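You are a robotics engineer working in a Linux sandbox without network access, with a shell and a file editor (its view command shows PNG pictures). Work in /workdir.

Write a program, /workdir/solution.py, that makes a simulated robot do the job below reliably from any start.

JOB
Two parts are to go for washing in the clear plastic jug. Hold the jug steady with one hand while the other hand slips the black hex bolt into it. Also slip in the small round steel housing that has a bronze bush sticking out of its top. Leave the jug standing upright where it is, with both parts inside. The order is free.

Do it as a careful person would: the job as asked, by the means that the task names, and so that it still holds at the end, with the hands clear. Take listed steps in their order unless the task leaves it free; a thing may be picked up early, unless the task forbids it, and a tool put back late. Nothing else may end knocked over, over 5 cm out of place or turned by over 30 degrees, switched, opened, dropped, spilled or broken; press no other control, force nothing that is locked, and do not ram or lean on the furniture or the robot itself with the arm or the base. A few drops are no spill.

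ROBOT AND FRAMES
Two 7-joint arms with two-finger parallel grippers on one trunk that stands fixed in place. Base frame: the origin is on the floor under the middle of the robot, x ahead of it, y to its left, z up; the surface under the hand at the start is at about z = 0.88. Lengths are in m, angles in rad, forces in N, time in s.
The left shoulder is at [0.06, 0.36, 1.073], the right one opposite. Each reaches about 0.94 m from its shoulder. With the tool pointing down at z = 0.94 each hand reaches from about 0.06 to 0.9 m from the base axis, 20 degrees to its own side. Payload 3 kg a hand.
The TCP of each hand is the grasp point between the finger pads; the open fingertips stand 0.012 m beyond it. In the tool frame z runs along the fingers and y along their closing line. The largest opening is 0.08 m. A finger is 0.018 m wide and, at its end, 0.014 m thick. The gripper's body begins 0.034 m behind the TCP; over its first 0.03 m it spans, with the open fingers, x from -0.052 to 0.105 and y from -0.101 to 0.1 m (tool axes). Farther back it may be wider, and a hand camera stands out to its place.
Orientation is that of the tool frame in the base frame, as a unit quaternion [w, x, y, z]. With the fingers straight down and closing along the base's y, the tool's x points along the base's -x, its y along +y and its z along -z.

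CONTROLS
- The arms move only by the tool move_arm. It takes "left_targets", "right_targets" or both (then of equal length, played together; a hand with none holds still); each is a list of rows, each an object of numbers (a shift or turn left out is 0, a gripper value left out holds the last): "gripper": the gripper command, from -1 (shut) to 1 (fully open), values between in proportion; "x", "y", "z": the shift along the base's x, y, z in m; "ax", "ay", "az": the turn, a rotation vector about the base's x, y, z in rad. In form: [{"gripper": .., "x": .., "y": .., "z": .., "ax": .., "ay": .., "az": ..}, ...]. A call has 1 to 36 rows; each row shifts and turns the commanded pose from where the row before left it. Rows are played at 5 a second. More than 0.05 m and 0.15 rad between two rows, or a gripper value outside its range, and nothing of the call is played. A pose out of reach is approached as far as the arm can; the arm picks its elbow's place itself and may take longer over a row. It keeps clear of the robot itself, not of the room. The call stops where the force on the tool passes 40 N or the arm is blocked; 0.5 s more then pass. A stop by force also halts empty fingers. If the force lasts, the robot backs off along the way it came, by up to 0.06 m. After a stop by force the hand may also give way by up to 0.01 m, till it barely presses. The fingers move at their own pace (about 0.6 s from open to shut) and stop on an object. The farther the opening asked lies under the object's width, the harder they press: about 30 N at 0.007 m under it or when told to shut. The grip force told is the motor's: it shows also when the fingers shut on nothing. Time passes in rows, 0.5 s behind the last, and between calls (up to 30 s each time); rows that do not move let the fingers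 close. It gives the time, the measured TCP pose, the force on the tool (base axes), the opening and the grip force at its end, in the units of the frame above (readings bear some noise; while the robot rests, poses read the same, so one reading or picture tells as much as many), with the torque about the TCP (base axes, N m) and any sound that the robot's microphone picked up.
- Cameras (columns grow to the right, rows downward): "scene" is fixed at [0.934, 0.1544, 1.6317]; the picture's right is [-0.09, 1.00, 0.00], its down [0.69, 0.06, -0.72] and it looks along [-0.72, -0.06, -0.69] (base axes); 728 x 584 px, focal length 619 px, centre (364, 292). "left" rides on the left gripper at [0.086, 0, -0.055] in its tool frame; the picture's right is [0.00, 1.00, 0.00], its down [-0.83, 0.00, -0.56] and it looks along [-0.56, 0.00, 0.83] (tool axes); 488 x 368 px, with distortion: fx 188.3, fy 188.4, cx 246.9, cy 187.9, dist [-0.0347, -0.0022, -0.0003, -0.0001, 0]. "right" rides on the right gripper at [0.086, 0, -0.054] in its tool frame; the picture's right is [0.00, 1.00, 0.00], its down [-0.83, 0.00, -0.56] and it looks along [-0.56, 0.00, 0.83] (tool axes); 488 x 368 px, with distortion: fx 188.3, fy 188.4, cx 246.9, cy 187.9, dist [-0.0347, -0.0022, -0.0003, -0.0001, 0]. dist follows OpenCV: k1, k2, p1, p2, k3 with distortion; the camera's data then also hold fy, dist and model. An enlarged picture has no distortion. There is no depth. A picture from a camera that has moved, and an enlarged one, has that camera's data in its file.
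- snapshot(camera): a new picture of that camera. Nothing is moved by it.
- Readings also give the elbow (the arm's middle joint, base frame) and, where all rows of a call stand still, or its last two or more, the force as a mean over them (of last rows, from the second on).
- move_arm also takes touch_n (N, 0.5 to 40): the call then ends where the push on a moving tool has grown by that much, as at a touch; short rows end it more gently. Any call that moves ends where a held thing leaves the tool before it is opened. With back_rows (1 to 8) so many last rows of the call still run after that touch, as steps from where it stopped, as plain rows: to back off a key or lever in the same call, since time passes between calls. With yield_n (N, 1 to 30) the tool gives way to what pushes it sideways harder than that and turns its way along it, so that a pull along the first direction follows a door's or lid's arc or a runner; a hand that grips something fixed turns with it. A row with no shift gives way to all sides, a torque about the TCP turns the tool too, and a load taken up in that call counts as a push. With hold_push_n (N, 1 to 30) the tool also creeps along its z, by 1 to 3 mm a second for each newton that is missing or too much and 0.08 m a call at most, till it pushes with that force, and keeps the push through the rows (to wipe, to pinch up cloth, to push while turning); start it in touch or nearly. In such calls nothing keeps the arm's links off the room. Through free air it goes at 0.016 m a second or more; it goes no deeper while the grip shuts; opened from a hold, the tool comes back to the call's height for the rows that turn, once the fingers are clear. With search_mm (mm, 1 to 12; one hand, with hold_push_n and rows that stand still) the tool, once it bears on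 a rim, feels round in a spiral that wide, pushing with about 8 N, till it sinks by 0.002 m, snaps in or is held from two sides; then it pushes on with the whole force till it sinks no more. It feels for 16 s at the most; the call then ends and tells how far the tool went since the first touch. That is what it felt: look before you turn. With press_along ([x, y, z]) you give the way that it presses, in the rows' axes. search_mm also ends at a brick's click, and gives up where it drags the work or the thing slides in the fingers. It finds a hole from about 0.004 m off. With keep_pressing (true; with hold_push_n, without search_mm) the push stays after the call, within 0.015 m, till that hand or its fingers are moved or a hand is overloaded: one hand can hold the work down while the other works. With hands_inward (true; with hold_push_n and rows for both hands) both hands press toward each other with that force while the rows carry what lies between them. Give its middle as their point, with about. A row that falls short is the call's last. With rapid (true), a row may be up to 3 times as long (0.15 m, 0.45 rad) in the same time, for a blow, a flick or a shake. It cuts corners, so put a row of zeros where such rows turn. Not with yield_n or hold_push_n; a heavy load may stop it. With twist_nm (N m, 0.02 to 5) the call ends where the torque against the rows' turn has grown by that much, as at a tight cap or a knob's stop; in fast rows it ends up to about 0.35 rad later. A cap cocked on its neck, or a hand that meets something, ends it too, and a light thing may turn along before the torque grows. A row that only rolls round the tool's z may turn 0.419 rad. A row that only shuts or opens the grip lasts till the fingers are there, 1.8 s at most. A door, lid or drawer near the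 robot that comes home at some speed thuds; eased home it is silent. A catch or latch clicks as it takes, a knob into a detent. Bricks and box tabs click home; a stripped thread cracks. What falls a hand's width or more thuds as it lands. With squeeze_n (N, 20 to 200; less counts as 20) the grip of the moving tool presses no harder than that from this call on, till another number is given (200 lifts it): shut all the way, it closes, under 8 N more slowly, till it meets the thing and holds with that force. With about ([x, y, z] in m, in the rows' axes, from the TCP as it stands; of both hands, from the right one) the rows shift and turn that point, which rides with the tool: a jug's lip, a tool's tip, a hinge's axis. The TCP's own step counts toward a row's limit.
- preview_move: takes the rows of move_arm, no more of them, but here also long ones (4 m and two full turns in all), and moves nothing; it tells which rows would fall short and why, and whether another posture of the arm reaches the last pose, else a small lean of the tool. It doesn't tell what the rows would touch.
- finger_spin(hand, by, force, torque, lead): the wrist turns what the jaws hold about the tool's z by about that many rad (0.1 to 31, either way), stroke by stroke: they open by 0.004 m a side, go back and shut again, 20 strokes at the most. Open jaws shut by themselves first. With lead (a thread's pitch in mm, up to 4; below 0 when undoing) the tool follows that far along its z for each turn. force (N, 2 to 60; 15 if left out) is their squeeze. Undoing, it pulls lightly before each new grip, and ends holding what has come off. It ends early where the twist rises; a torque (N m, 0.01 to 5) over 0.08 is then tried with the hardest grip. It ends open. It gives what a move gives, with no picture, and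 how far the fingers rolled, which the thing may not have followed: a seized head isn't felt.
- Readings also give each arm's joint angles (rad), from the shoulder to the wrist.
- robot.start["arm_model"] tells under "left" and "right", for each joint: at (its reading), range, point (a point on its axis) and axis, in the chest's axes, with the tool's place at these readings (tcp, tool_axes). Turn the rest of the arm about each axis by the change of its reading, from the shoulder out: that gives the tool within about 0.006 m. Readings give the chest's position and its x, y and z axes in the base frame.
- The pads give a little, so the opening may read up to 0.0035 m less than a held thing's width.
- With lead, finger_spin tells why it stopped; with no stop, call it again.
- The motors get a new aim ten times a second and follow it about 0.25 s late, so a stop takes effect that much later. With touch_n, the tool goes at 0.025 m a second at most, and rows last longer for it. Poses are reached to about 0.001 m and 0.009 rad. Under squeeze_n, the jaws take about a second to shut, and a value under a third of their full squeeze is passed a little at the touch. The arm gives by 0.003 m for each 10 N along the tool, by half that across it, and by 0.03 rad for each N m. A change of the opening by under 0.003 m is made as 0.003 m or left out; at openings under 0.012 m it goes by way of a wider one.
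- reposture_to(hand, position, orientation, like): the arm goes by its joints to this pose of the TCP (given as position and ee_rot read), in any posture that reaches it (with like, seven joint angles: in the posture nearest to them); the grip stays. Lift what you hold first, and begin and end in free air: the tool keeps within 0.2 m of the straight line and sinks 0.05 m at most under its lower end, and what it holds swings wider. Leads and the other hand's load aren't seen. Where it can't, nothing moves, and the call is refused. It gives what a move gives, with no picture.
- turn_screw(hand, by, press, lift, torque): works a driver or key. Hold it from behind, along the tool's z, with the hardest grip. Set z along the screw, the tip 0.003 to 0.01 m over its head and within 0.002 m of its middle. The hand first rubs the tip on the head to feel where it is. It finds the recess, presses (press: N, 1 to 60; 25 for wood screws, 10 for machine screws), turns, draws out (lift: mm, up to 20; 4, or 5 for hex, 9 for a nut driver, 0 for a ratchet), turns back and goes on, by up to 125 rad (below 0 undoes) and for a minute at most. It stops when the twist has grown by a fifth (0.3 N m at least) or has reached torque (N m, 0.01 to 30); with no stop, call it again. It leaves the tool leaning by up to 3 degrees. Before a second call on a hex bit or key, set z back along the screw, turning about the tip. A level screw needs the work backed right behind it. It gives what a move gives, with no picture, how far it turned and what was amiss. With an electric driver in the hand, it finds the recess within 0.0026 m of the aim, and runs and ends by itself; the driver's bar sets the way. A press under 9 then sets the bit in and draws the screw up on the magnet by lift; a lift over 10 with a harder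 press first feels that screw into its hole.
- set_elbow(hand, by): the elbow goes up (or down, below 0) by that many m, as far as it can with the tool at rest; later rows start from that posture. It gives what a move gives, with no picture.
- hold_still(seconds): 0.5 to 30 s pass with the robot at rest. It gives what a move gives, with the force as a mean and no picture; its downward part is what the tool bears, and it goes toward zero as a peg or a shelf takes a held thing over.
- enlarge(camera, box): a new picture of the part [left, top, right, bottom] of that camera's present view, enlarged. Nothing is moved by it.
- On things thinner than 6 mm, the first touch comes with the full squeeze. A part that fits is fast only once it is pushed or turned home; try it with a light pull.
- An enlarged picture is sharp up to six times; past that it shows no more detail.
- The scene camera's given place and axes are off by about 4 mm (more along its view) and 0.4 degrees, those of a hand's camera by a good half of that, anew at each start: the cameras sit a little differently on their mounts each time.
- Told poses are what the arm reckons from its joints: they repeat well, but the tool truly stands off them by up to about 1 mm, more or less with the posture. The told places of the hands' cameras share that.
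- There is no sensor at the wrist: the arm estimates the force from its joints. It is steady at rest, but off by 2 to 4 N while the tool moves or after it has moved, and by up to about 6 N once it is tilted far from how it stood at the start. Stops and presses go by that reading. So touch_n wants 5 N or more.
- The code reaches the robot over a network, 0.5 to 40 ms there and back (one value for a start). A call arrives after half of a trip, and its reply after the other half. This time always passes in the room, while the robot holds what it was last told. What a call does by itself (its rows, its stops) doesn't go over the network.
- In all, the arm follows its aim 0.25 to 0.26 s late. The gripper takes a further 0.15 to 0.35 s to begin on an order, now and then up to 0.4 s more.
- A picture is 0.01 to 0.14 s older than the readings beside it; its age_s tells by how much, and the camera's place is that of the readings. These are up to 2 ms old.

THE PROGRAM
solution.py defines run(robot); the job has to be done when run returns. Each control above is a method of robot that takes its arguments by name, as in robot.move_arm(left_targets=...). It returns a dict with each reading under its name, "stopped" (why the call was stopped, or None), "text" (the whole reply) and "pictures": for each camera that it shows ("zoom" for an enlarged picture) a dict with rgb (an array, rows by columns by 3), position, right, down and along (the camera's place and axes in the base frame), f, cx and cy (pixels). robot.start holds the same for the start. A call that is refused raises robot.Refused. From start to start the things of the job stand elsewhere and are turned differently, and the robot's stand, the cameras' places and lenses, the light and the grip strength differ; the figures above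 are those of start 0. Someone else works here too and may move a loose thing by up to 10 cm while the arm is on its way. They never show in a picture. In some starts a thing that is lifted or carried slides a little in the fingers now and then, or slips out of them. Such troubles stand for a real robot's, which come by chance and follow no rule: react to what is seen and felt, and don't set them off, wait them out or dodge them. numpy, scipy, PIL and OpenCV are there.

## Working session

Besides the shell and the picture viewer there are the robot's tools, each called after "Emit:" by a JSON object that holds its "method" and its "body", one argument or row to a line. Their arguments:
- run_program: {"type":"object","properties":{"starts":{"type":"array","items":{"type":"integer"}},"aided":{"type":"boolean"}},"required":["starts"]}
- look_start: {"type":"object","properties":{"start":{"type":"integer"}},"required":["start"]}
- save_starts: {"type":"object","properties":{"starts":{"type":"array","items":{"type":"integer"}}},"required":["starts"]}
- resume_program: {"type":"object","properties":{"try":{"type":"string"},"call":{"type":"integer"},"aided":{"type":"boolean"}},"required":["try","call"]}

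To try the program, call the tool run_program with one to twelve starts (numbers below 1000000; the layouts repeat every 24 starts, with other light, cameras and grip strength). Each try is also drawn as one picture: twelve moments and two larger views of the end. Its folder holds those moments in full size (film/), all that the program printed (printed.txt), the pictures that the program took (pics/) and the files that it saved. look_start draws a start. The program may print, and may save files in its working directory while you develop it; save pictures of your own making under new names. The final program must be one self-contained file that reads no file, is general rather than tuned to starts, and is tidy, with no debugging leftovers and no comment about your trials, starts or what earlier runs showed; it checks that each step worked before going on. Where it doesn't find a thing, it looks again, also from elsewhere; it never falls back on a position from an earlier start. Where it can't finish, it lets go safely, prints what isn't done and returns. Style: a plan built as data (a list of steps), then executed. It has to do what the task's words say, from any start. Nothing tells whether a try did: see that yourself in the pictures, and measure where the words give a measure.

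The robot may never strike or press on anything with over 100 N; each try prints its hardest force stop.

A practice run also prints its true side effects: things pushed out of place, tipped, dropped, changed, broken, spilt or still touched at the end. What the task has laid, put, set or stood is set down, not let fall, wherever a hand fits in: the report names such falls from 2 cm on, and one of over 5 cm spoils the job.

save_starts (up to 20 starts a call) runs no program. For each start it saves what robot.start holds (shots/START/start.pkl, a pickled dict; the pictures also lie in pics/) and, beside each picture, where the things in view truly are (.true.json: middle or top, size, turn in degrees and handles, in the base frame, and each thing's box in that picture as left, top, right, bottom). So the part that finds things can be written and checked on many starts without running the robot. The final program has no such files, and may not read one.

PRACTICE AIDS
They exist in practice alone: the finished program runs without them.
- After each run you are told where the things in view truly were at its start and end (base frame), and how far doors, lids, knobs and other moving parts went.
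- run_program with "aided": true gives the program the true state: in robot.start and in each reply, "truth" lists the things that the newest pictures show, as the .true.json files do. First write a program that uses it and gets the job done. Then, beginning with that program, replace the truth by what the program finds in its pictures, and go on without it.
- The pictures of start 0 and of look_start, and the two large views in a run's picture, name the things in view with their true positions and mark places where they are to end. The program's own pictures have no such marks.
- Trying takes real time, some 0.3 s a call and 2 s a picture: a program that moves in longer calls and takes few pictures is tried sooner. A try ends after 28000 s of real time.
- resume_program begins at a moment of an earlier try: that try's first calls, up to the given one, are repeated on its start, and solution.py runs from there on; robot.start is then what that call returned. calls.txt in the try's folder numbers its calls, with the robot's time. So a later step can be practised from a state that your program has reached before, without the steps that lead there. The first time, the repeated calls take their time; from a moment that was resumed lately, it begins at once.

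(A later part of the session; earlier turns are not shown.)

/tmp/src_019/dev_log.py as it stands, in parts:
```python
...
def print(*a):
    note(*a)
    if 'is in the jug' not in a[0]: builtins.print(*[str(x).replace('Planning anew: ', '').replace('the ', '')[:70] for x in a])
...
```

View /tmp/z.png

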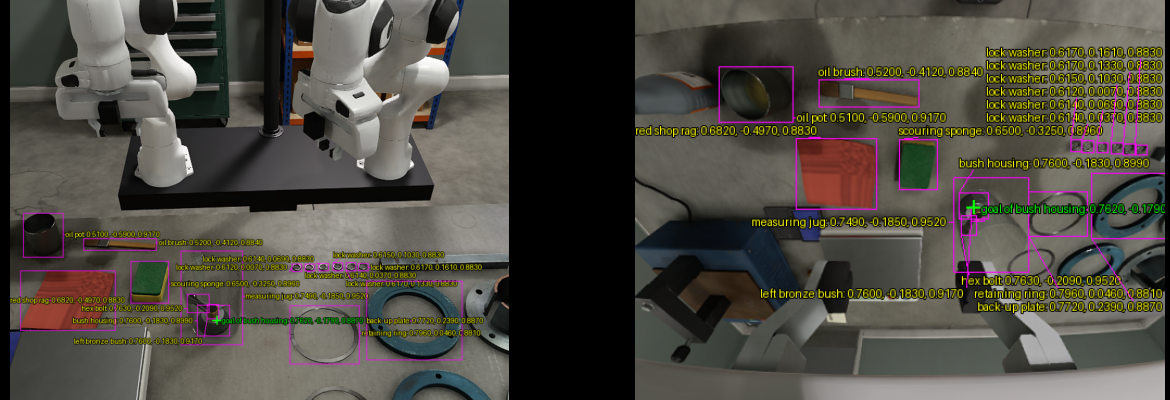

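Emit:
{"method": "run_program", "body": {
  "starts": [171,172,173,174,175,176,177,179]
}}

```text
start 171: the program ran to its end; ended at 122 s after 79 calls; force stops 0; side effects: none; picture: runs/043_start171/film.png
truly, at the start (base frame, m): measuring jug middle [0.669, -0.044, 0.952], turned 17.0 degrees; hex bolt middle [0.612, 0.102, 0.888], turned 89.0 degrees; bush housing middle [0.428, 0.266, 0.895], turned -170.0 degrees; scouring sponge middle [0.6, -0.225, 0.896]; left bronze bush middle [0.428, 0.266, 0.913], slid to 0.0 (shut 0.0, open 0.016); long shaft key middle [0.574, 0.448, 0.893], turned 89.0 degrees; lock washer middle [0.567, 0.261, 0.883], turned 147.0 degrees; lock washer middle [0.567, 0.233, 0.883], turned 178.0 degrees; oil brush middle [0.47, -0.312, 0.884], turned -98.0 degrees; lock washer middle [0.565, 0.203, 0.883], turned -142.0 degrees; back-up plate middle [0.722, 0.339, 0.887], turned 90.0 degrees; lock washer middle [0.564, 0.169, 0.883], turned 75.0 degrees; lock washer middle [0.564, 0.137, 0.883], turned 22.0 degrees; lock washer middle [0.562, 0.107, 0.883], turned -35.0 degrees; flanged taper bushing middle [0.728, 0.55, 0.919], turned 90.0 degrees
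truly, at the end (base frame, m): measuring jug middle [0.671, -0.044, 0.952], turned 17.0 degrees; hex bolt middle [0.632, -0.067, 0.892], turned -142.0 degrees; bush housing middle [0.665, -0.041, 0.899], turned -155.0 degrees; red shop rag middle [0.632, -0.397, 0.883], its own corners [[0.704, -0.486, 0.883], [0.72, -0.329, 0.883], [0.564, -0.312, 0.886], [0.548, -0.468, 0.883]], 100% lying open; lock washer middle [0.564, 0.137, 0.883], turned 22.0 degrees; lock washer middle [0.564, 0.169, 0.883], turned 75.0 degrees; lock washer middle [0.562, 0.107, 0.883], turned -35.0 degrees; lock washer middle [0.565, 0.203, 0.883], turned -142.0 degrees; retaining ring middle [0.746, 0.146, 0.881], turned 90.0 degrees; degreaser spray middle [0.45, -0.63, 0.992], turned 70.0 degrees; lock washer middle [0.567, 0.233, 0.883], turned 178.0 degrees; left bronze bush middle [0.665, -0.041, 0.917], slid to 0.0 (shut 0.0, open 0.016); oil pot middle [0.46, -0.49, 0.917], turned 90.0 degrees; lock washer middle [0.567, 0.261, 0.883], turned 147.0 degrees; ink pad middle [0.77, -0.53, 0.888], turned 180.0 degrees; heater yoke middle [0.864, -0.74, 1.095], turned to 0.0 degrees (shut 0.0, open 110.0)
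truly, parts that move: left bronze bush slides from 0 (shut) to 16 (open) mm: 0 at the start, 0 to 0 on the way, 0 at the end; heater yoke turns from 0 (shut) to 110 (open) degrees: 0 at the start, 0 to 0 on the way, 0 at the end
The housing is in the jug.
The bolt is in the jug.

start 172: the program ran to its end; ended at 113 s after 74 calls; force stops 0; side effects: none; picture: runs/043_start172/film.png
truly, at the start (base frame, m): measuring jug middle [0.549, -0.038, 0.952], turned 162.0 degrees; hex bolt middle [0.662, 0.102, 0.888], turned 89.0 degrees; bush housing middle [0.533, 0.294, 0.895], turned -160.0 degrees; left bronze bush middle [0.533, 0.294, 0.913], slid to 0.0 (shut 0.0, open 0.016); lock washer middle [0.617, 0.261, 0.883], turned 147.0 degrees; lock washer middle [0.617, 0.233, 0.883], turned 178.0 degrees; lock washer middle [0.615, 0.203, 0.883], turned -142.0 degrees; lock washer middle [0.614, 0.169, 0.883], turned 75.0 degrees; long shaft key middle [0.624, 0.448, 0.893], turned 89.0 degrees; lock washer middle [0.614, 0.137, 0.883], turned 22.0 degrees
truly, at the end (base frame, m): measuring jug middle [0.549, -0.038, 0.952], turned 163.0 degrees; hex bolt middle [0.597, -0.024, 0.91], turned 43.0 degrees; bush housing middle [0.556, -0.044, 0.899], turned -174.0 degrees; degreaser spray trigger middle [0.49, -0.659, 1.06], turned to -0.0 degrees (shut 0.0, open 20.0); oil brush middle [0.52, -0.312, 0.884], turned -98.0 degrees; oil pot middle [0.51, -0.49, 0.917], turned 90.0 degrees; lock washer middle [0.614, 0.137, 0.883], turned 22.0 degrees; lock washer middle [0.614, 0.169, 0.883], turned 75.0 degrees; lock washer middle [0.612, 0.107, 0.883], turned -35.0 degrees; lock washer middle [0.615, 0.203, 0.883],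 turned -142.0 degrees; lock washer middle [0.617, 0.233, 0.883], turned 178.0 degrees; lock washer middle [0.617, 0.261, 0.883], turned 147.0 degrees; left bronze bush middle [0.556, -0.044, 0.917], slid to 0.0 (shut 0.0, open 0.016); degreaser spray middle [0.5, -0.63, 0.992], turned 70.0 degrees; retaining ring middle [0.796, 0.146, 0.881], turned 90.0 degrees; scouring sponge middle [0.65, -0.225, 0.896]
truly, parts that move: left bronze bush slides from 0 (shut) to 16 (open) mm: 0 at the start, 0 to 0 on the way, 0 at the end; degreaser spray trigger turns from 0 (shut) to 20 (open) degrees: -0 at the start, -0 to -0 on the way, -0 at the end
The housing is in the jug.
The bolt is in the jug.

start 173: the program ran to its end; ended at 107 s after 69 calls; force stops 0; side effects: none; picture: runs/043_start173/film.png
truly, at the start (base frame, m): measuring jug middle [0.424, -0.045, 0.952], turned -73.0 degrees; hex bolt middle [0.562, 0.102, 0.888], turned 89.0 degrees; bush housing middle [0.603, -0.002, 0.895], turned 99.0 degrees; back-up plate middle [0.672, 0.339, 0.887], turned 90.0 degrees; lock washer middle [0.517, 0.233, 0.883], turned 178.0 degrees; lock washer middle [0.517, 0.261, 0.883], turned 147.0 degrees; lock washer middle [0.515, 0.203, 0.883], turned -142.0 degrees; retaining ring middle [0.696, 0.146, 0.881], turned 90.0 degrees; lock washer middle [0.514, 0.169, 0.883], turned 75.0 degrees; lock washer middle [0.514, 0.137, 0.883], turned 22.0 degrees; lock washer middle [0.512, 0.107, 0.883], turned -35.0 degrees; left bronze bush middle [0.603, -0.002, 0.913], slid to 0.0 (shut 0.0, open 0.016); long shaft key middle [0.524, 0.448, 0.893], turned 89.0 degrees
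truly, at the end (base frame, m): measuring jug middle [0.424, -0.045, 0.952], turned -74.0 degrees; hex bolt middle [0.455, -0.051, 0.917], turned 58.0 degrees; bush housing middle [0.417, -0.03, 0.899], turned 99.0 degrees; left bronze bush middle [0.417, -0.03, 0.917], slid to 0.0 (shut 0.0, open 0.016); scouring sponge middle [0.55, -0.225, 0.896]; lock washer middle [0.517, 0.261, 0.883], turned 147.0 degrees; lock washer middle [0.517, 0.233, 0.883], turned 178.0 degrees; lock washer middle [0.515, 0.203, 0.883], turned -142.0 degrees; lock washer middle [0.514, 0.169, 0.883], turned 75.0 degrees; lock washer middle [0.514, 0.137, 0.883], turned 22.0 degrees; lock washer middle [0.512, 0.107, 0.883], turned -35.0 degrees; oil brush middle [0.42, -0.312, 0.884], turned -98.0 degrees; long shaft key middle [0.524, 0.448, 0.893], turned 89.0 degrees; back-up plate middle [0.672, 0.339, 0.887], turned 90.0 degrees; retaining ring middle [0.696, 0.146, 0.881], turned 90.0 degrees; red shop rag middle [0.582, -0.397, 0.883], its own corners [[0.654, -0.486, 0.883], [0.67, -0.329, 0.883], [0.514, -0.312, 0.886], [0.498, -0.468, 0.883]], 100% lying open
truly, parts that move: left bronze bush slides from 0 (shut) to 16 (open) mm: 0 at the start, 0 to 0 on the way, 0 at the end
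The housing is in the jug.
The bolt is in the jug.

start 174: the program ran to its end; ended at 108 s after 71 calls; force stops 0; side effects: none; picture: runs/043_start174/film.png
truly, at the start (base frame, m): measuring jug middle [0.717, -0.114, 0.952], turned -14.0 degrees; hex bolt middle [0.662, 0.002, 0.888], turned 89.0 degrees; bush housing middle [0.487, 0.159, 0.895], turned 83.0 degrees; left bronze bush middle [0.487, 0.159, 0.913], slid to 0.0 (shut 0.0, open 0.016); scouring sponge middle [0.65, -0.325, 0.896]; lock washer middle [0.617, 0.161, 0.883], turned 147.0 degrees; long shaft key middle [0.624, 0.348, 0.893], turned 89.0 degrees; oil brush middle [0.52, -0.412, 0.884], turned -98.0 degrees; lock washer middle [0.617, 0.133, 0.883], turned 178.0 degrees; lock washer middle [0.615, 0.103, 0.883], turned -142.0 degrees; lock washer middle [0.614, 0.069, 0.883], turned 75.0 degrees; back-up plate middle [0.772, 0.239, 0.887], turned 90.0 degrees; lock washer middle [0.614, 0.037, 0.883], turned 22.0 degrees; red shop rag middle [0.682, -0.497, 0.883], its own corners [[0.754, -0.586, 0.883], [0.77, -0.429, 0.883], [0.614, -0.412, 0.886], [0.598, -0.568, 0.883]], 100% lying open
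truly, at the end (base frame, m): measuring jug middle [0.717, -0.115, 0.952], turned -14.0 degrees; hex bolt middle [0.691, -0.105, 0.936], turned 59.0 degrees; bush housing middle [0.704, -0.108, 0.899], turned 38.0 degrees; scouring sponge middle [0.65, -0.325, 0.896]; left bronze bush middle [0.704, -0.108, 0.917], slid to 0.0 (shut 0.0, open 0.016); lock washer middle [0.617, 0.161, 0.883], turned 147.0 degrees; lock washer middle [0.617, 0.133, 0.883], turned 178.0 degrees; lock washer middle [0.615, 0.103, 0.883], turned -142.0 degrees; lock washer middle [0.614, 0.069, 0.883], turned 75.0 degrees; lock washer middle [0.614, 0.037, 0.883], turned 22.0 degrees; lock washer middle [0.612, 0.007, 0.883], turned -35.0 degrees; back-up plate middle [0.772, 0.239, 0.887], turned 90.0 degrees; long shaft key middle [0.624, 0.348, 0.893], turned 89.0 degrees; retaining ring middle [0.796, 0.046, 0.881], turned 90.0 degrees; oil brush middle [0.52, -0.412, 0.884], turned -98.0 degrees; red shop rag middle [0.682, -0.497, 0.883], its own corners [[0.754, -0.586, 0.883], [0.77, -0.429, 0.883], [0.614, -0.412, 0.886], [0.598, -0.568, 0.883]], 100% lying open
truly, parts that move: left bronze bush slides from 0 (shut) to 16 (open) mm: 0 at the start, 0 to 0 on the way, 0 at the end
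The housing is in the jug.
The bolt is in the jug.

start 175: the program ran to its end; ended at 166 s after 105 calls; force stops 0; side effects: none; picture: runs/043_start175/film.png
truly, at the start (base frame, m): measuring jug middle [0.73, -0.115, 0.952], turned 179.0 degrees; hex bolt middle [0.612, 0.052, 0.888], turned 89.0 degrees; bush housing middle [0.418, 0.128, 0.895], turned -45.0 degrees; scouring sponge middle [0.6, -0.275, 0.896]; left bronze bush middle [0.418, 0.128, 0.913], slid to 0.0 (shut 0.0, open 0.016); lock washer middle [0.567, 0.183, 0.883], turned 178.0 degrees; lock washer middle [0.565, 0.153, 0.883], turned -142.0 degrees; lock washer middle [0.567, 0.211, 0.883], turned 147.0 degrees; lock washer middle [0.564, 0.119, 0.883], turned 75.0 degrees; oil brush middle [0.47, -0.362, 0.884], turned -98.0 degrees; lock washer middle [0.564, 0.087, 0.883], turned 22.0 degrees; lock washer middle [0.562, 0.057, 0.883], turned -35.0 degrees; red shop rag middle [0.632, -0.447, 0.883], its own corners [[0.704, -0.536, 0.883], [0.72, -0.379, 0.883], [0.564, -0.362, 0.886], [0.548, -0.518, 0.883]], 100% lying open; long shaft key middle [0.574, 0.398, 0.893], turned 89.0 degrees; back-up plate middle [0.722, 0.289, 0.887], turned 90.0 degrees; retaining ring middle [0.746, 0.096, 0.881], turned 90.0 degrees
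truly, at the end (base frame, m): measuring jug middle [0.73, -0.114, 0.952], turned 180.0 degrees; hex bolt middle [0.717, -0.142, 0.91], turned 113.0 degrees; bush housing middle [0.742, -0.108, 0.899], turned 23.0 degrees; scouring sponge middle [0.6, -0.275, 0.896]; lock washer middle [0.565, 0.153, 0.883], turned -142.0 degrees; lock washer middle [0.567, 0.183, 0.883], turned 178.0 degrees; lock washer middle [0.564, 0.119, 0.883], turned 75.0 degrees; lock washer middle [0.567, 0.211, 0.883], turned 147.0 degrees; lock washer middle [0.564, 0.087, 0.883], turned 22.0 degrees; retaining ring middle [0.746, 0.096, 0.881], turned 90.0 degrees; lock washer middle [0.562, 0.057, 0.883], turned -35.0 degrees; oil brush middle [0.47, -0.362, 0.884], turned -98.0 degrees; back-up plate middle [0.722, 0.289, 0.887], turned 90.0 degrees; left bronze bush middle [0.742, -0.108, 0.917], slid to 0.0 (shut 0.0, open 0.016); red shop rag middle [0.632, -0.447, 0.883], its own corners [[0.704, -0.536, 0.883], [0.72, -0.379, 0.883], [0.564, -0.362, 0.886], [0.548, -0.518, 0.883]], 100% lying open; long shaft key middle [0.574, 0.398, 0.893], turned 89.0 degrees
truly, parts that move: left bronze bush slides from 0 (shut) to 16 (open) mm: 0 at the start, 0 to 0 on the way, 0 at the end
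The housing is in the jug.
The bolt is in the jug.

start 176: the program ran to its end; ended at 184 s after 114 calls; force stops 0; side effects: none; picture: runs/043_start176/film.png
truly, at the start (base frame, m): measuring jug middle [0.47, -0.045, 0.952], turned 78.0 degrees; hex bolt middle [0.612, 0.102, 0.888], turned 89.0 degrees; bush housing middle [0.496, 0.333, 0.895], turned -49.0 degrees; left bronze bush middle [0.496, 0.333, 0.913], slid to 0.0 (shut 0.0, open 0.016); lock washer middle [0.567, 0.261, 0.883], turned 147.0 degrees; lock washer middle [0.567, 0.233, 0.883], turned 178.0 degrees; lock washer middle [0.565, 0.203, 0.883], turned -142.0 degrees; long shaft key middle [0.574, 0.448, 0.893], turned 89.0 degrees; lock washer middle [0.564, 0.169, 0.883], turned 75.0 degrees; lock washer middle [0.564, 0.137, 0.883], turned 22.0 degrees; lock washer middle [0.562, 0.107, 0.883], turned -35.0 degrees; back-up plate middle [0.722, 0.339, 0.887], turned 90.0 degrees
truly, at the end (base frame, m): measuring jug middle [0.471, -0.044, 0.952], turned 78.0 degrees; hex bolt middle [0.467, -0.094, 0.91], turned -120.0 degrees; bush housing middle [0.466, -0.047, 0.899], turned -75.0 degrees; degreaser spray middle [0.45, -0.63, 0.992], turned 70.0 degrees; oil pot middle [0.46, -0.49, 0.917], turned 90.0 degrees; lock washer middle [0.564, 0.137, 0.883], turned 22.0 degrees; red shop rag middle [0.632, -0.397, 0.883], its own corners [[0.704, -0.486, 0.883], [0.72, -0.329, 0.883], [0.564, -0.312, 0.886], [0.548, -0.468, 0.883]], 100% lying open; lock washer middle [0.564, 0.169, 0.883], turned 75.0 degrees; lock washer middle [0.562, 0.107, 0.883], turned -35.0 degrees; lock washer middle [0.565, 0.203, 0.883], turned -142.0 degrees; lock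 washer middle [0.567, 0.233, 0.883], turned 178.0 degrees; left bronze bush middle [0.466, -0.047, 0.917], slid to 0.0 (shut 0.0, open 0.016); lock washer middle [0.567, 0.261, 0.883], turned 147.0 degrees; oil brush middle [0.47, -0.312, 0.884], turned -98.0 degrees; scouring sponge middle [0.6, -0.225, 0.896]; ink pad middle [0.77, -0.53, 0.888], turned 180.0 degrees
truly, parts that move: left bronze bush slides from 0 (shut) to 16 (open) mm: 0 at the start, 0 to 0 on the way, 0 at the end; degreaser spray trigger turns from 0 (shut) to 20 (open) degrees: -0 at the start, -0 to -0 on the way, -0 at the end
Planning anew: the housing has slipped in the left hand.
Planning anew: the housing has slipped in the left hand.
The housing is in the jug.
The bolt is in the jug.

start 177: the program ran to its end; ended at 112 s after 70 calls; force stops 0; side effects: none; picture: runs/043_start177/film.png
truly, at the start (base frame, m): measuring jug middle [0.594, -0.101, 0.952], turned -173.0 degrees; hex bolt middle [0.612, 0.052, 0.888], turned 89.0 degrees; bush housing middle [0.457, 0.303, 0.895], turned -145.0 degrees; left bronze bush middle [0.457, 0.303, 0.913], slid to 0.0 (shut 0.0, open 0.016); long shaft key middle [0.574, 0.398, 0.893], turned 89.0 degrees; lock washer middle [0.567, 0.211, 0.883], turned 147.0 degrees; lock washer middle [0.567, 0.183, 0.883], turned 178.0 degrees; scouring sponge middle [0.6, -0.275, 0.896]; back-up plate middle [0.722, 0.289, 0.887], turned 90.0 degrees; lock washer middle [0.565, 0.153, 0.883], turned -142.0 degrees; lock washer middle [0.562, 0.057, 0.883], turned -35.0 degrees; lock washer middle [0.564, 0.119, 0.883], turned 75.0 degrees; lock washer middle [0.564, 0.087, 0.883], turned 22.0 degrees
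truly, at the end (base frame, m): measuring jug middle [0.594, -0.1, 0.952], turned -175.0 degrees; hex bolt middle [0.578, -0.108, 0.899], turned -180.0 degrees; bush housing middle [0.609, -0.098, 0.899], turned -174.0 degrees; left bronze bush middle [0.609, -0.098, 0.917], slid to 0.0 (shut 0.0, open 0.016); oil brush middle [0.47, -0.362, 0.884], turned -98.0 degrees; lock washer middle [0.562, 0.057, 0.883], turned -35.0 degrees; lock washer middle [0.564, 0.087, 0.883], turned 22.0 degrees; scouring sponge middle [0.6, -0.275, 0.896]; lock washer middle [0.564, 0.119, 0.883], turned 75.0 degrees; retaining ring middle [0.746, 0.096, 0.881], turned 90.0 degrees; lock washer middle [0.565, 0.153, 0.883], turned -142.0 degrees; oil pot middle [0.46, -0.54, 0.917], turned 90.0 degrees; lock washer middle [0.567, 0.183, 0.883], turned 178.0 degrees; lock washer middle [0.567, 0.211, 0.883], turned 147.0 degrees; red shop rag middle [0.632, -0.447, 0.883], its own corners [[0.704, -0.536, 0.883], [0.72, -0.379, 0.883], [0.564, -0.362, 0.886], [0.548, -0.518, 0.883]], 100% lying open; degreaser spray trigger middle [0.44, -0.709, 1.06], turned to -0.0 degrees (shut 0.0, open 20.0)
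truly, parts that move: left bronze bush slides from 0 (shut) to 16 (open) mm: 0 at the start, 0 to 0 on the way, 0 at the end; degreaser spray trigger turns from 0 (shut) to 20 (open) degrees: -0 at the start, -0 to -0 on the way, -0 at the end
The housing is in the jug.
The bolt is in the jug.

start 179: the program ran to its end; ended at 221 s after 136 calls; force stops 0; side effects: none; picture: runs/043_start179/film.png
truly, at the start (base frame, m): measuring jug middle [0.701, -0.113, 0.952], turned 150.0 degrees; hex bolt middle [0.562, 0.052, 0.888], turned 89.0 degrees; bush housing middle [0.385, 0.173, 0.895], turned -109.0 degrees; scouring sponge middle [0.55, -0.275, 0.896]; left bronze bush middle [0.385, 0.173, 0.913], slid to 0.0 (shut 0.0, open 0.016); oil brush middle [0.42, -0.362, 0.884], turned -98.0 degrees; red shop rag middle [0.582, -0.447, 0.883], its own corners [[0.655, -0.536, 0.883], [0.67, -0.379, 0.883], [0.514, -0.361, 0.886], [0.498, -0.517, 0.883]], 100% lying open
truly, at the end (base frame, m): measuring jug middle [0.701, -0.114, 0.952], turned 150.0 degrees; hex bolt middle [0.705, -0.115, 0.936], turned 40.0 degrees; bush housing middle [0.707, -0.11, 0.899], turned 0.0 degrees; scouring sponge middle [0.55, -0.275, 0.896]; retaining ring middle [0.696, 0.096, 0.881], turned 90.0 degrees; red shop rag middle [0.582, -0.447, 0.883], its own corners [[0.655, -0.536, 0.883], [0.67, -0.379, 0.883], [0.514, -0.361, 0.886], [0.498, -0.517, 0.883]], 100% lying open; lock washer middle [0.514, 0.153, 0.883], turned -142.0 degrees; lock washer middle [0.517, 0.184, 0.883], turned 178.0 degrees; lock washer middle [0.514, 0.119, 0.883], turned 75.0 degrees; back-up plate middle [0.672, 0.289, 0.887], turned 90.0 degrees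; lock washer middle [0.517, 0.212, 0.883], turned 147.0 degrees; lock washer middle [0.514, 0.087, 0.883], turned 22.0 degrees; check scale middle [0.863, -0.38, 0.914], turned 90.0 degrees; lock washer middle [0.512, 0.057, 0.883], turned -35.0 degrees; left bronze bush middle [0.707, -0.11, 0.917], slid to 0.0 (shut 0.0, open 0.016); oil brush middle [0.42, -0.362, 0.884], turned -98.0 degrees
truly, parts that move: left bronze bush slides from 0 (shut) to 16 (open) mm: 0 at the start, 0 to 0 on the way, 0 at the end; scale tare key slides from 0 (shut) to 2 (open) mm: -0 at the start, -0 to -0 on the way, -0 at the end; scale power key slides from 0 (shut) to 2 (open) mm: -0 at the start, -0 to -0 on the way, -0 at the end
Planning anew: the housing has slipped in the left hand.
Planning anew: the housing has slipped in the left hand.
Planning anew: the housing has slipped in the left hand.
The housing is in the jug.
The bolt is in the jug.
```

Emit:
{"method": "run_program", "body": {
  "starts": [180,181,182,183,184,185,186,187]
}}

```text
start 180: the program ran to its end; ended at 182 s after 109 calls; force stops 0; side effects: none; picture: runs/044_start180/film.png
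truly, at the start (base frame, m): measuring jug middle [0.743, -0.164, 0.952], turned -178.0 degrees; hex bolt middle [0.612, 0.002, 0.888], turned 89.0 degrees; bush housing middle [0.587, -0.161, 0.895], turned -130.0 degrees; left bronze bush middle [0.587, -0.161, 0.913], slid to 0.0 (shut 0.0, open 0.016)
truly, at the end (base frame, m): measuring jug middle [0.742, -0.165, 0.952], turned -178.0 degrees; hex bolt middle [0.758, -0.157, 0.936], turned 45.0 degrees; bush housing middle [0.754, -0.162, 0.899], turned 170.0 degrees; lock washer middle [0.564, 0.037, 0.883], turned 22.0 degrees; lock washer middle [0.564, 0.069, 0.883], turned 75.0 degrees; lock washer middle [0.562, 0.008, 0.883], turned -35.0 degrees; red shop rag middle [0.632, -0.497, 0.883], its own corners [[0.705, -0.586, 0.883], [0.72, -0.429, 0.883], [0.564, -0.411, 0.886], [0.548, -0.567, 0.883]], 100% lying open; lock washer middle [0.565, 0.103, 0.883], turned -142.0 degrees; lock washer middle [0.567, 0.134, 0.883], turned 178.0 degrees; scouring sponge middle [0.6, -0.325, 0.896]; lock washer middle [0.567, 0.162, 0.883], turned 147.0 degrees; oil brush middle [0.47, -0.412, 0.884], turned -98.0 degrees; oil pot middle [0.46, -0.59, 0.917], turned 90.0 degrees; retaining ring middle [0.746, 0.046, 0.881], turned 90.0 degrees; ink pad middle [0.77, -0.629, 0.888], turned -180.0 degrees; check scale middle [0.913, -0.43, 0.914], turned 90.0 degrees
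truly, parts that move: left bronze bush slides from 0 (shut) to 16 (open) mm: 0 at the start, 0 to 0 on the way, 0 at the end; degreaser spray trigger turns from 0 (shut) to 20 (open) degrees: -0 at the start, -0 to -0 on the way, -0 at the end
The housing is in the jug.
The bolt is in the jug.

start 181: the program ran to its end; ended at 174 s after 113 calls; force stops 0; side effects: none; picture: runs/044_start181/film.png
truly, at the start (base frame, m): measuring jug middle [0.751, -0.2, 0.952], turned -177.0 degrees; hex bolt middle [0.562, 0.002, 0.888], turned 89.0 degrees; bush housing middle [0.394, 0.212, 0.895], turned -22.0 degrees; back-up plate middle [0.672, 0.239, 0.887], turned 90.0 degrees; lock washer middle [0.517, 0.161, 0.883], turned 147.0 degrees; lock washer middle [0.517, 0.133, 0.883], turned 178.0 degrees; lock washer middle [0.515, 0.103, 0.883], turned -142.0 degrees; lock washer middle [0.514, 0.069, 0.883], turned 75.0 degrees; retaining ring middle [0.696, 0.046, 0.881], turned 90.0 degrees; lock washer middle [0.514, 0.037, 0.883], turned 22.0 degrees; left bronze bush middle [0.394, 0.212, 0.913], slid to 0.0 (shut 0.0, open 0.016); lock washer middle [0.512, 0.007, 0.883], turned -35.0 degrees; long shaft key middle [0.524, 0.348, 0.893], turned 89.0 degrees; scouring sponge middle [0.55, -0.325, 0.896]
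truly, at the end (base frame, m): measuring jug middle [0.751, -0.2, 0.952], turned -178.0 degrees; hex bolt middle [0.768, -0.199, 0.936], turned 45.0 degrees; bush housing middle [0.766, -0.2, 0.899], turned -54.0 degrees; lock washer middle [0.514, 0.037, 0.883], turned 22.0 degrees; lock washer middle [0.514, 0.069, 0.883], turned 75.0 degrees; lock washer middle [0.512, 0.007, 0.883], turned -35.0 degrees; lock washer middle [0.515, 0.103, 0.883], turned -142.0 degrees; red shop rag middle [0.582, -0.497, 0.883], its own corners [[0.654, -0.586, 0.883], [0.67, -0.429, 0.883], [0.514, -0.412, 0.886], [0.498, -0.568, 0.883]], 100% lying open; lock washer middle [0.517, 0.133, 0.883], turned 178.0 degrees; lock washer middle [0.517, 0.161, 0.883], turned 147.0 degrees; scouring sponge middle [0.55, -0.325, 0.896]; retaining ring middle [0.696, 0.046, 0.881], turned 90.0 degrees; check scale middle [0.862, -0.43, 0.914], turned 90.0 degrees; ink pad middle [0.72, -0.63, 0.888], turned 180.0 degrees; back-up plate middle [0.672, 0.239, 0.887], turned 90.0 degrees; oil brush middle [0.42, -0.412, 0.884], turned -98.0 degrees
truly, parts that move: left bronze bush slides from 0 (shut) to 16 (open) mm: 0 at the start, 0 to 0 on the way, 0 at the end; scale tare key slides from 0 (shut) to 2 (open) mm: -0 at the start, -0 to -0 on the way, -0 at the end; scale power key slides from 0 (shut) to 2 (open) mm: -0 at the start, -0 to -0 on the way, -0 at the end; degreaser spray trigger turns from 0 (shut) to 20 (open) degrees: -0 at the start, -0 to -0 on the way, -0 at the end
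The housing is in the jug.
The bolt is in the jug.

start 182: the program ran to its end; ended at 179 s after 107 calls; force stops 0; side effects: none; picture: runs/044_start182/film.png
truly, at the start (base frame, m): measuring jug middle [0.525, -0.086, 0.952], turned 42.0 degrees; hex bolt middle [0.612, 0.052, 0.888], turned 89.0 degrees; bush housing middle [0.395, 0.17, 0.895], turned 27.0 degrees; left bronze bush middle [0.395, 0.17, 0.913], slid to 0.0 (shut 0.0, open 0.016); lock washer middle [0.567, 0.211, 0.883], turned 147.0 degrees; lock washer middle [0.567, 0.183, 0.883], turned 178.0 degrees; lock washer middle [0.565, 0.153, 0.883], turned -142.0 degrees; lock washer middle [0.564, 0.119, 0.883], turned 75.0 degrees; lock washer middle [0.564, 0.087, 0.883], turned 22.0 degrees; lock washer middle [0.562, 0.057, 0.883], turned -35.0 degrees; long shaft key middle [0.574, 0.398, 0.893], turned 89.0 degrees; back-up plate middle [0.722, 0.289, 0.887], turned 90.0 degrees; retaining ring middle [0.746, 0.096, 0.881], turned 90.0 degrees
truly, at the end (base frame, m): measuring jug middle [0.524, -0.083, 0.952], turned 45.0 degrees; hex bolt middle [0.477, -0.092, 0.91], turned 140.0 degrees; bush housing middle [0.52, -0.091, 0.899], turned 13.0 degrees; left bronze bush middle [0.52, -0.091, 0.917], slid to 0.0 (shut 0.0, open 0.016); scouring sponge middle [0.6, -0.275, 0.896]; lock washer middle [0.565, 0.153, 0.883], turned -142.0 degrees; lock washer middle [0.567, 0.183, 0.883], turned 178.0 degrees; lock washer middle [0.564, 0.119, 0.883], turned 75.0 degrees; lock washer middle [0.567, 0.211, 0.883], turned 147.0 degrees; lock washer middle [0.564, 0.087, 0.883], turned 22.0 degrees; oil brush middle [0.47, -0.362, 0.884], turned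 -98.0 degrees; retaining ring middle [0.746, 0.096, 0.881], turned 90.0 degrees; lock washer middle [0.562, 0.057, 0.883], turned -35.0 degrees; back-up plate middle [0.722, 0.289, 0.887], turned 90.0 degrees; long shaft key middle [0.574, 0.398, 0.893], turned 89.0 degrees; red shop rag middle [0.632, -0.447, 0.883], its own corners [[0.704, -0.536, 0.883], [0.72, -0.379, 0.883], [0.564, -0.362, 0.886], [0.548, -0.518, 0.883]], 100% lying open
truly, parts that move: left bronze bush slides from 0 (shut) to 16 (open) mm: 0 at the start, 0 to 0 on the way, 0 at the end
Planning anew: the right hand does not see the housing in its place.
The housing is in the jug.
The bolt is in the jug.

start 183: the program ran to its end; ended at 169 s after 103 calls; force stops 1, the hardest at 40 N; side effects: none; picture: runs/044_start183/film.png
truly, at the start (base frame, m): measuring jug middle [0.715, -0.119, 0.952], turned 159.0 degrees; hex bolt middle [0.562, 0.052, 0.888], turned 89.0 degrees; bush housing middle [0.379, 0.183, 0.895], turned 97.0 degrees; scouring sponge middle [0.55, -0.275, 0.896]; left bronze bush middle [0.379, 0.183, 0.913], slid to 0.0 (shut 0.0, open 0.016)
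truly, at the end (base frame, m): measuring jug middle [0.716, -0.118, 0.952], turned 159.0 degrees; hex bolt middle [0.761, -0.118, 0.896], turned -177.0 degrees; bush housing middle [0.722, -0.113, 0.899], turned 48.0 degrees; lock washer middle [0.515, 0.153, 0.883], turned -142.0 degrees; lock washer middle [0.514, 0.119, 0.883], turned 75.0 degrees; lock washer middle [0.517, 0.183, 0.883], turned 178.0 degrees; scouring sponge middle [0.55, -0.275, 0.896]; lock washer middle [0.517, 0.211, 0.883], turned 147.0 degrees; lock washer middle [0.514, 0.087, 0.883], turned 22.0 degrees; lock washer middle [0.512, 0.057, 0.883], turned -35.0 degrees; red shop rag middle [0.582, -0.447, 0.883], its own corners [[0.654, -0.536, 0.883], [0.67, -0.379, 0.883], [0.514, -0.362, 0.886], [0.498, -0.518, 0.883]], 100% lying open; retaining ring middle [0.696, 0.096, 0.881], turned 90.0 degrees; check scale middle [0.862, -0.38, 0.914], turned 90.0 degrees; back-up plate middle [0.672, 0.289, 0.887], turned 90.0 degrees; left bronze bush middle [0.722, -0.113, 0.917], slid to 0.0 (shut 0.0, open 0.016); oil brush middle [0.42, -0.362, 0.884], turned -98.0 degrees
truly, parts that move: left bronze bush slides from 0 (shut) to 16 (open) mm: 0 at the start, 0 to 0 on the way, 0 at the end
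The housing is in the jug.
The bolt is in the jug.

start 184: the program ran to its end; ended at 119 s after 72 calls; force stops 0; side effects: none; picture: runs/044_start184/film.png
truly, at the start (base frame, m): measuring jug middle [0.659, -0.068, 0.952], turned -7.0 degrees; hex bolt middle [0.662, 0.102, 0.888], turned 89.0 degrees; bush housing middle [0.451, 0.005, 0.895], turned -137.0 degrees; scouring sponge middle [0.65, -0.225, 0.896]; oil brush middle [0.52, -0.312, 0.884], turned -98.0 degrees; left bronze bush middle [0.451, 0.005, 0.913], slid to 0.0 (shut 0.0, open 0.016); red shop rag middle [0.682, -0.397, 0.883], its own corners [[0.754, -0.486, 0.883], [0.77, -0.329, 0.883], [0.614, -0.311, 0.886], [0.598, -0.467, 0.883]], 100% lying open; oil pot middle [0.51, -0.49, 0.917], turned 90.0 degrees; lock washer middle [0.614, 0.169, 0.883], turned 75.0 degrees; lock washer middle [0.614, 0.137, 0.883], turned 22.0 degrees; lock washer middle [0.614, 0.203, 0.883], turned -142.0 degrees; lock washer middle [0.612, 0.108, 0.883], turned -35.0 degrees; degreaser spray trigger middle [0.49, -0.659, 1.06], turned to -0.0 degrees (shut 0.0, open 20.0); lock washer middle [0.617, 0.234, 0.883], turned 178.0 degrees; lock washer middle [0.617, 0.262, 0.883], turned 147.0 degrees; degreaser spray middle [0.5, -0.63, 0.992], turned 70.0 degrees
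truly, at the end (base frame, m): measuring jug middle [0.658, -0.068, 0.952], turned -8.0 degrees; hex bolt middle [0.653, -0.072, 0.936], turned 54.0 degrees; bush housing middle [0.649, -0.068, 0.899], turned -137.0 degrees; scouring sponge middle [0.65, -0.225, 0.896]; lock washer middle [0.614, 0.137, 0.883], turned 22.0 degrees; lock washer middle [0.614, 0.169, 0.883], turned 75.0 degrees; lock washer middle [0.612, 0.108, 0.883], turned -35.0 degrees; lock washer middle [0.614, 0.203, 0.883], turned -142.0 degrees; left bronze bush middle [0.649, -0.068, 0.917], slid to 0.0 (shut 0.0, open 0.016); lock washer middle [0.617, 0.234, 0.883], turned 178.0 degrees; lock washer middle [0.617, 0.262, 0.883], turned 147.0 degrees; oil brush middle [0.52, -0.312, 0.884], turned -98.0 degrees; red shop rag middle [0.682, -0.397, 0.883], its own corners [[0.754, -0.486, 0.883], [0.77, -0.329, 0.883], [0.614, -0.311, 0.886], [0.598, -0.467, 0.883]], 100% lying open; oil pot middle [0.51, -0.49, 0.917], turned 90.0 degrees; retaining ring middle [0.796, 0.146, 0.881], turned 90.0 degrees
truly, parts that move: left bronze bush slides from 0 (shut) to 16 (open) mm: 0 at the start, 0 to 0 on the way, 0 at the end; degreaser spray trigger turns from 0 (shut) to 20 (open) degrees: -0 at the start, -0 to -0 on the way, -0 at the end
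The housing is in the jug.
The bolt is in the jug.

start 185: the program ran to its end; ended at 227 s after 143 calls; force stops 0; side effects: none; picture: runs/044_start185/film.png
truly, at the start (base frame, m): measuring jug middle [0.636, -0.086, 0.952], turned -175.0 degrees; hex bolt middle [0.662, 0.102, 0.888], turned 89.0 degrees; bush housing middle [0.65, 0.042, 0.895], turned -176.0 degrees; lock washer middle [0.615, 0.203, 0.883], turned -142.0 degrees; lock washer middle [0.617, 0.233, 0.883], turned 178.0 degrees; lock washer middle [0.617, 0.261, 0.883], turned 147.0 degrees; lock washer middle [0.614, 0.169, 0.883], turned 75.0 degrees; lock washer middle [0.614, 0.137, 0.883], turned 22.0 degrees; lock washer middle [0.612, 0.107, 0.883], turned -35.0 degrees; left bronze bush middle [0.65, 0.042, 0.913], slid to 0.0 (shut 0.0, open 0.016)
truly, at the end (base frame, m): measuring jug middle [0.636, -0.086, 0.952], turned -176.0 degrees; hex bolt middle [0.659, -0.114, 0.907], turned -91.0 degrees; bush housing middle [0.652, -0.075, 0.912], turned 91.0 degrees; degreaser spray trigger middle [0.49, -0.659, 1.06], turned to -0.0 degrees (shut 0.0, open 20.0); degreaser spray middle [0.5, -0.63, 0.992], turned 70.0 degrees; oil pot middle [0.51, -0.49, 0.917], turned 90.0 degrees; lock washer middle [0.614, 0.137, 0.883], turned 22.0 degrees; lock washer middle [0.614, 0.169, 0.883], turned 75.0 degrees; lock washer middle [0.612, 0.107, 0.883], turned -35.0 degrees; lock washer middle [0.615, 0.203, 0.883], turned -142.0 degrees; lock washer middle [0.617, 0.233, 0.883], turned 178.0 degrees; lock washer middle [0.617, 0.261, 0.883], turned 147.0 degrees; red shop rag middle [0.682, -0.397, 0.883], its own corners [[0.754, -0.486, 0.883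], [0.77, -0.329, 0.883], [0.614, -0.312, 0.886], [0.598, -0.468, 0.883]], 100% lying open; oil brush middle [0.52, -0.312, 0.884], turned -98.0 degrees; retaining ring middle [0.796, 0.146, 0.881], turned 90.0 degrees; left bronze bush middle [0.662, -0.062, 0.904], slid to -0.0 (shut 0.0, open 0.016)
truly, parts that move: left bronze bush slides from 0 (shut) to 16 (open) mm: 0 at the start, 0 to 0 on the way, -0 at the end; degreaser spray trigger turns from 0 (shut) to 20 (open) degrees: -0 at the start, -0 to -0 on the way, -0 at the end
Planning anew: the left hand does not see the housing in its place.
Planning anew: the housing has slipped in the left hand.
Planning anew: the housing has slipped in the left hand.
The housing is in the jug.
The bolt is in the jug.

start 186: the program ran to its end; ended at 214 s after 134 calls; force stops 0; side effects: none; picture: runs/044_start186/film.png
truly, at the start (base frame, m): measuring jug middle [0.766, -0.121, 0.952], turned 175.0 degrees; hex bolt middle [0.662, 0.052, 0.888], turned 89.0 degrees; bush housing middle [0.502, -0.113, 0.895], turned 13.0 degrees; oil brush middle [0.52, -0.362, 0.884], turned -98.0 degrees; scouring sponge middle [0.65, -0.275, 0.896]; oil pot middle [0.51, -0.54, 0.917], turned 90.0 degrees; degreaser spray trigger middle [0.49, -0.709, 1.06], turned to -0.0 degrees (shut 0.0, open 20.0); red shop rag middle [0.682, -0.447, 0.883], its own corners [[0.754, -0.536, 0.883], [0.77, -0.379, 0.883], [0.614, -0.362, 0.886], [0.598, -0.518, 0.883]], 100% lying open; degreaser spray middle [0.5, -0.68, 0.992], turned 70.0 degrees; left bronze bush middle [0.502, -0.113, 0.913], slid to 0.0 (shut 0.0, open 0.016)
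truly, at the end (base frame, m): measuring jug middle [0.766, -0.119, 0.952], turned 173.0 degrees; hex bolt middle [0.782, -0.12, 0.936], turned 60.0 degrees; bush housing middle [0.776, -0.119, 0.899], turned 19.0 degrees; scouring sponge middle [0.65, -0.275, 0.896]; lock washer middle [0.612, 0.057, 0.883], turned -35.0 degrees; lock washer middle [0.614, 0.087, 0.883], turned 22.0 degrees; lock washer middle [0.614, 0.119, 0.883], turned 75.0 degrees; red shop rag middle [0.682, -0.447, 0.883], its own corners [[0.754, -0.536, 0.883], [0.77, -0.379, 0.883], [0.614, -0.362, 0.886], [0.598, -0.518, 0.883]], 100% lying open; lock washer middle [0.615, 0.153, 0.883], turned -142.0 degrees; oil brush middle [0.52, -0.362, 0.884], turned -98.0 degrees; lock washer middle [0.617, 0.183, 0.883], turned 178.0 degrees; left bronze bush middle [0.776, -0.119, 0.917], slid to 0.0 (shut 0.0, open 0.016); lock washer middle [0.617, 0.211, 0.883], turned 147.0 degrees; retaining ring middle [0.796, 0.096, 0.881], turned 90.0 degrees; oil pot middle [0.51, -0.54, 0.917], turned 90.0 degrees; degreaser spray middle [0.5, -0.68, 0.992], turned 70.0 degrees
truly, parts that move: degreaser spray trigger turns from 0 (shut) to 20 (open) degrees: -0 at the start, -0 to -0 on the way, -0 at the end; left bronze bush slides from 0 (shut) to 16 (open) mm: 0 at the start, 0 to 0 on the way, 0 at the end; scale power key slides from 0 (shut) to 2 (open) mm: -0 at the start, -0 to -0 on the way, -0 at the end; scale tare key slides from 0 (shut) to 2 (open) mm: -0 at the start, -0 to -0 on the way, -0 at the end
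Planning anew: the housing has slipped in the right hand.
The housing is in the jug.
The bolt is in the jug.

start 187: the program ran to its end; ended at 126 s after 77 calls; force stops 0; side effects: none; picture: runs/044_start187/film.png
truly, at the start (base frame, m): measuring jug middle [0.501, -0.093, 0.952], turned 124.0 degrees; hex bolt middle [0.662, 0.052, 0.888], turned 89.0 degrees; bush housing middle [0.457, 0.086, 0.895], turned 152.0 degrees; lock washer middle [0.617, 0.212, 0.883], turned 147.0 degrees; lock washer middle [0.617, 0.184, 0.883], turned 178.0 degrees; lock washer middle [0.614, 0.153, 0.883], turned -142.0 degrees; long shaft key middle [0.624, 0.398, 0.893], turned 89.0 degrees; lock washer middle [0.614, 0.119, 0.883], turned 75.0 degrees; left bronze bush middle [0.457, 0.086, 0.913], slid to 0.0 (shut 0.0, open 0.016); lock washer middle [0.614, 0.087, 0.883], turned 22.0 degrees; back-up plate middle [0.772, 0.289, 0.887], turned 90.0 degrees; lock washer middle [0.612, 0.058, 0.883], turned -35.0 degrees; scouring sponge middle [0.65, -0.275, 0.896]; oil brush middle [0.52, -0.362, 0.884], turned -98.0 degrees; retaining ring middle [0.796, 0.096, 0.881], turned 90.0 degrees
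truly, at the end (base frame, m): measuring jug middle [0.501, -0.092, 0.952], turned 123.0 degrees; hex bolt middle [0.507, -0.102, 0.936], turned 60.0 degrees; bush housing middle [0.509, -0.102, 0.899], turned 122.0 degrees; scouring sponge middle [0.65, -0.275, 0.896]; left bronze bush middle [0.509, -0.102, 0.917], slid to 0.0 (shut 0.0, open 0.016); oil brush middle [0.52, -0.362, 0.884], turned -98.0 degrees; lock washer middle [0.614, 0.153, 0.883], turned -142.0 degrees; lock washer middle [0.614, 0.119, 0.883], turned 75.0 degrees; lock washer middle [0.617, 0.184, 0.883], turned 178.0 degrees; lock washer middle [0.614, 0.087, 0.883], turned 22.0 degrees; lock washer middle [0.617, 0.212, 0.883], turned 147.0 degrees; lock washer middle [0.612, 0.058, 0.883], turned -35.0 degrees; red shop rag middle [0.682, -0.447, 0.883], its own corners [[0.755, -0.536, 0.883], [0.77, -0.379, 0.883], [0.614, -0.361, 0.886], [0.598, -0.517, 0.883]], 100% lying open; oil pot middle [0.51, -0.54, 0.917], turned 90.0 degrees
truly, parts that move: left bronze bush slides from 0 (shut) to 16 (open) mm: 0 at the start, 0 to 0 on the way, 0 at the end
The housing is in the jug.
The bolt is in the jug.
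```

```bash
cd /workdir && cmp solution.py good_042.txt && echo unchanged; grep -H "anew" runs/04[234]_start*/printed.txt | sed -E 's/runs\/0.._start//; s/\/printed.txt:Planning anew//' | sort | uniq -c
```

```text
unchanged
      1 166: the left hand was stopped on its way.
      1 169: the left hand missed the bolt.
      1 170: the housing has slipped in the right hand.
      2 170: the housing is not where it was.
      2 176: the housing has slipped in the left hand.
      3 179: the housing has slipped in the left hand.
      1 182: the right hand does not see the housing in its place.
      2 185: the housing has slipped in the left hand.
      1 185: the left hand does not see the housing in its place.
      1 186: the housing has slipped in the right hand.
```

```bash
cd /workdir && cmp solution.py good_042.txt && echo identical && wc -l solution.py && python3 -c "import ast;t=ast.parse(open('solution.py').read());print([n.name for n in t.body if getattr(n,'name','')=='run'])" && grep -nE "open\(|truth|imwrite|pickle|\.save\(" solution.py | head
```

```text
identical
1794 solution.py
['run']
```

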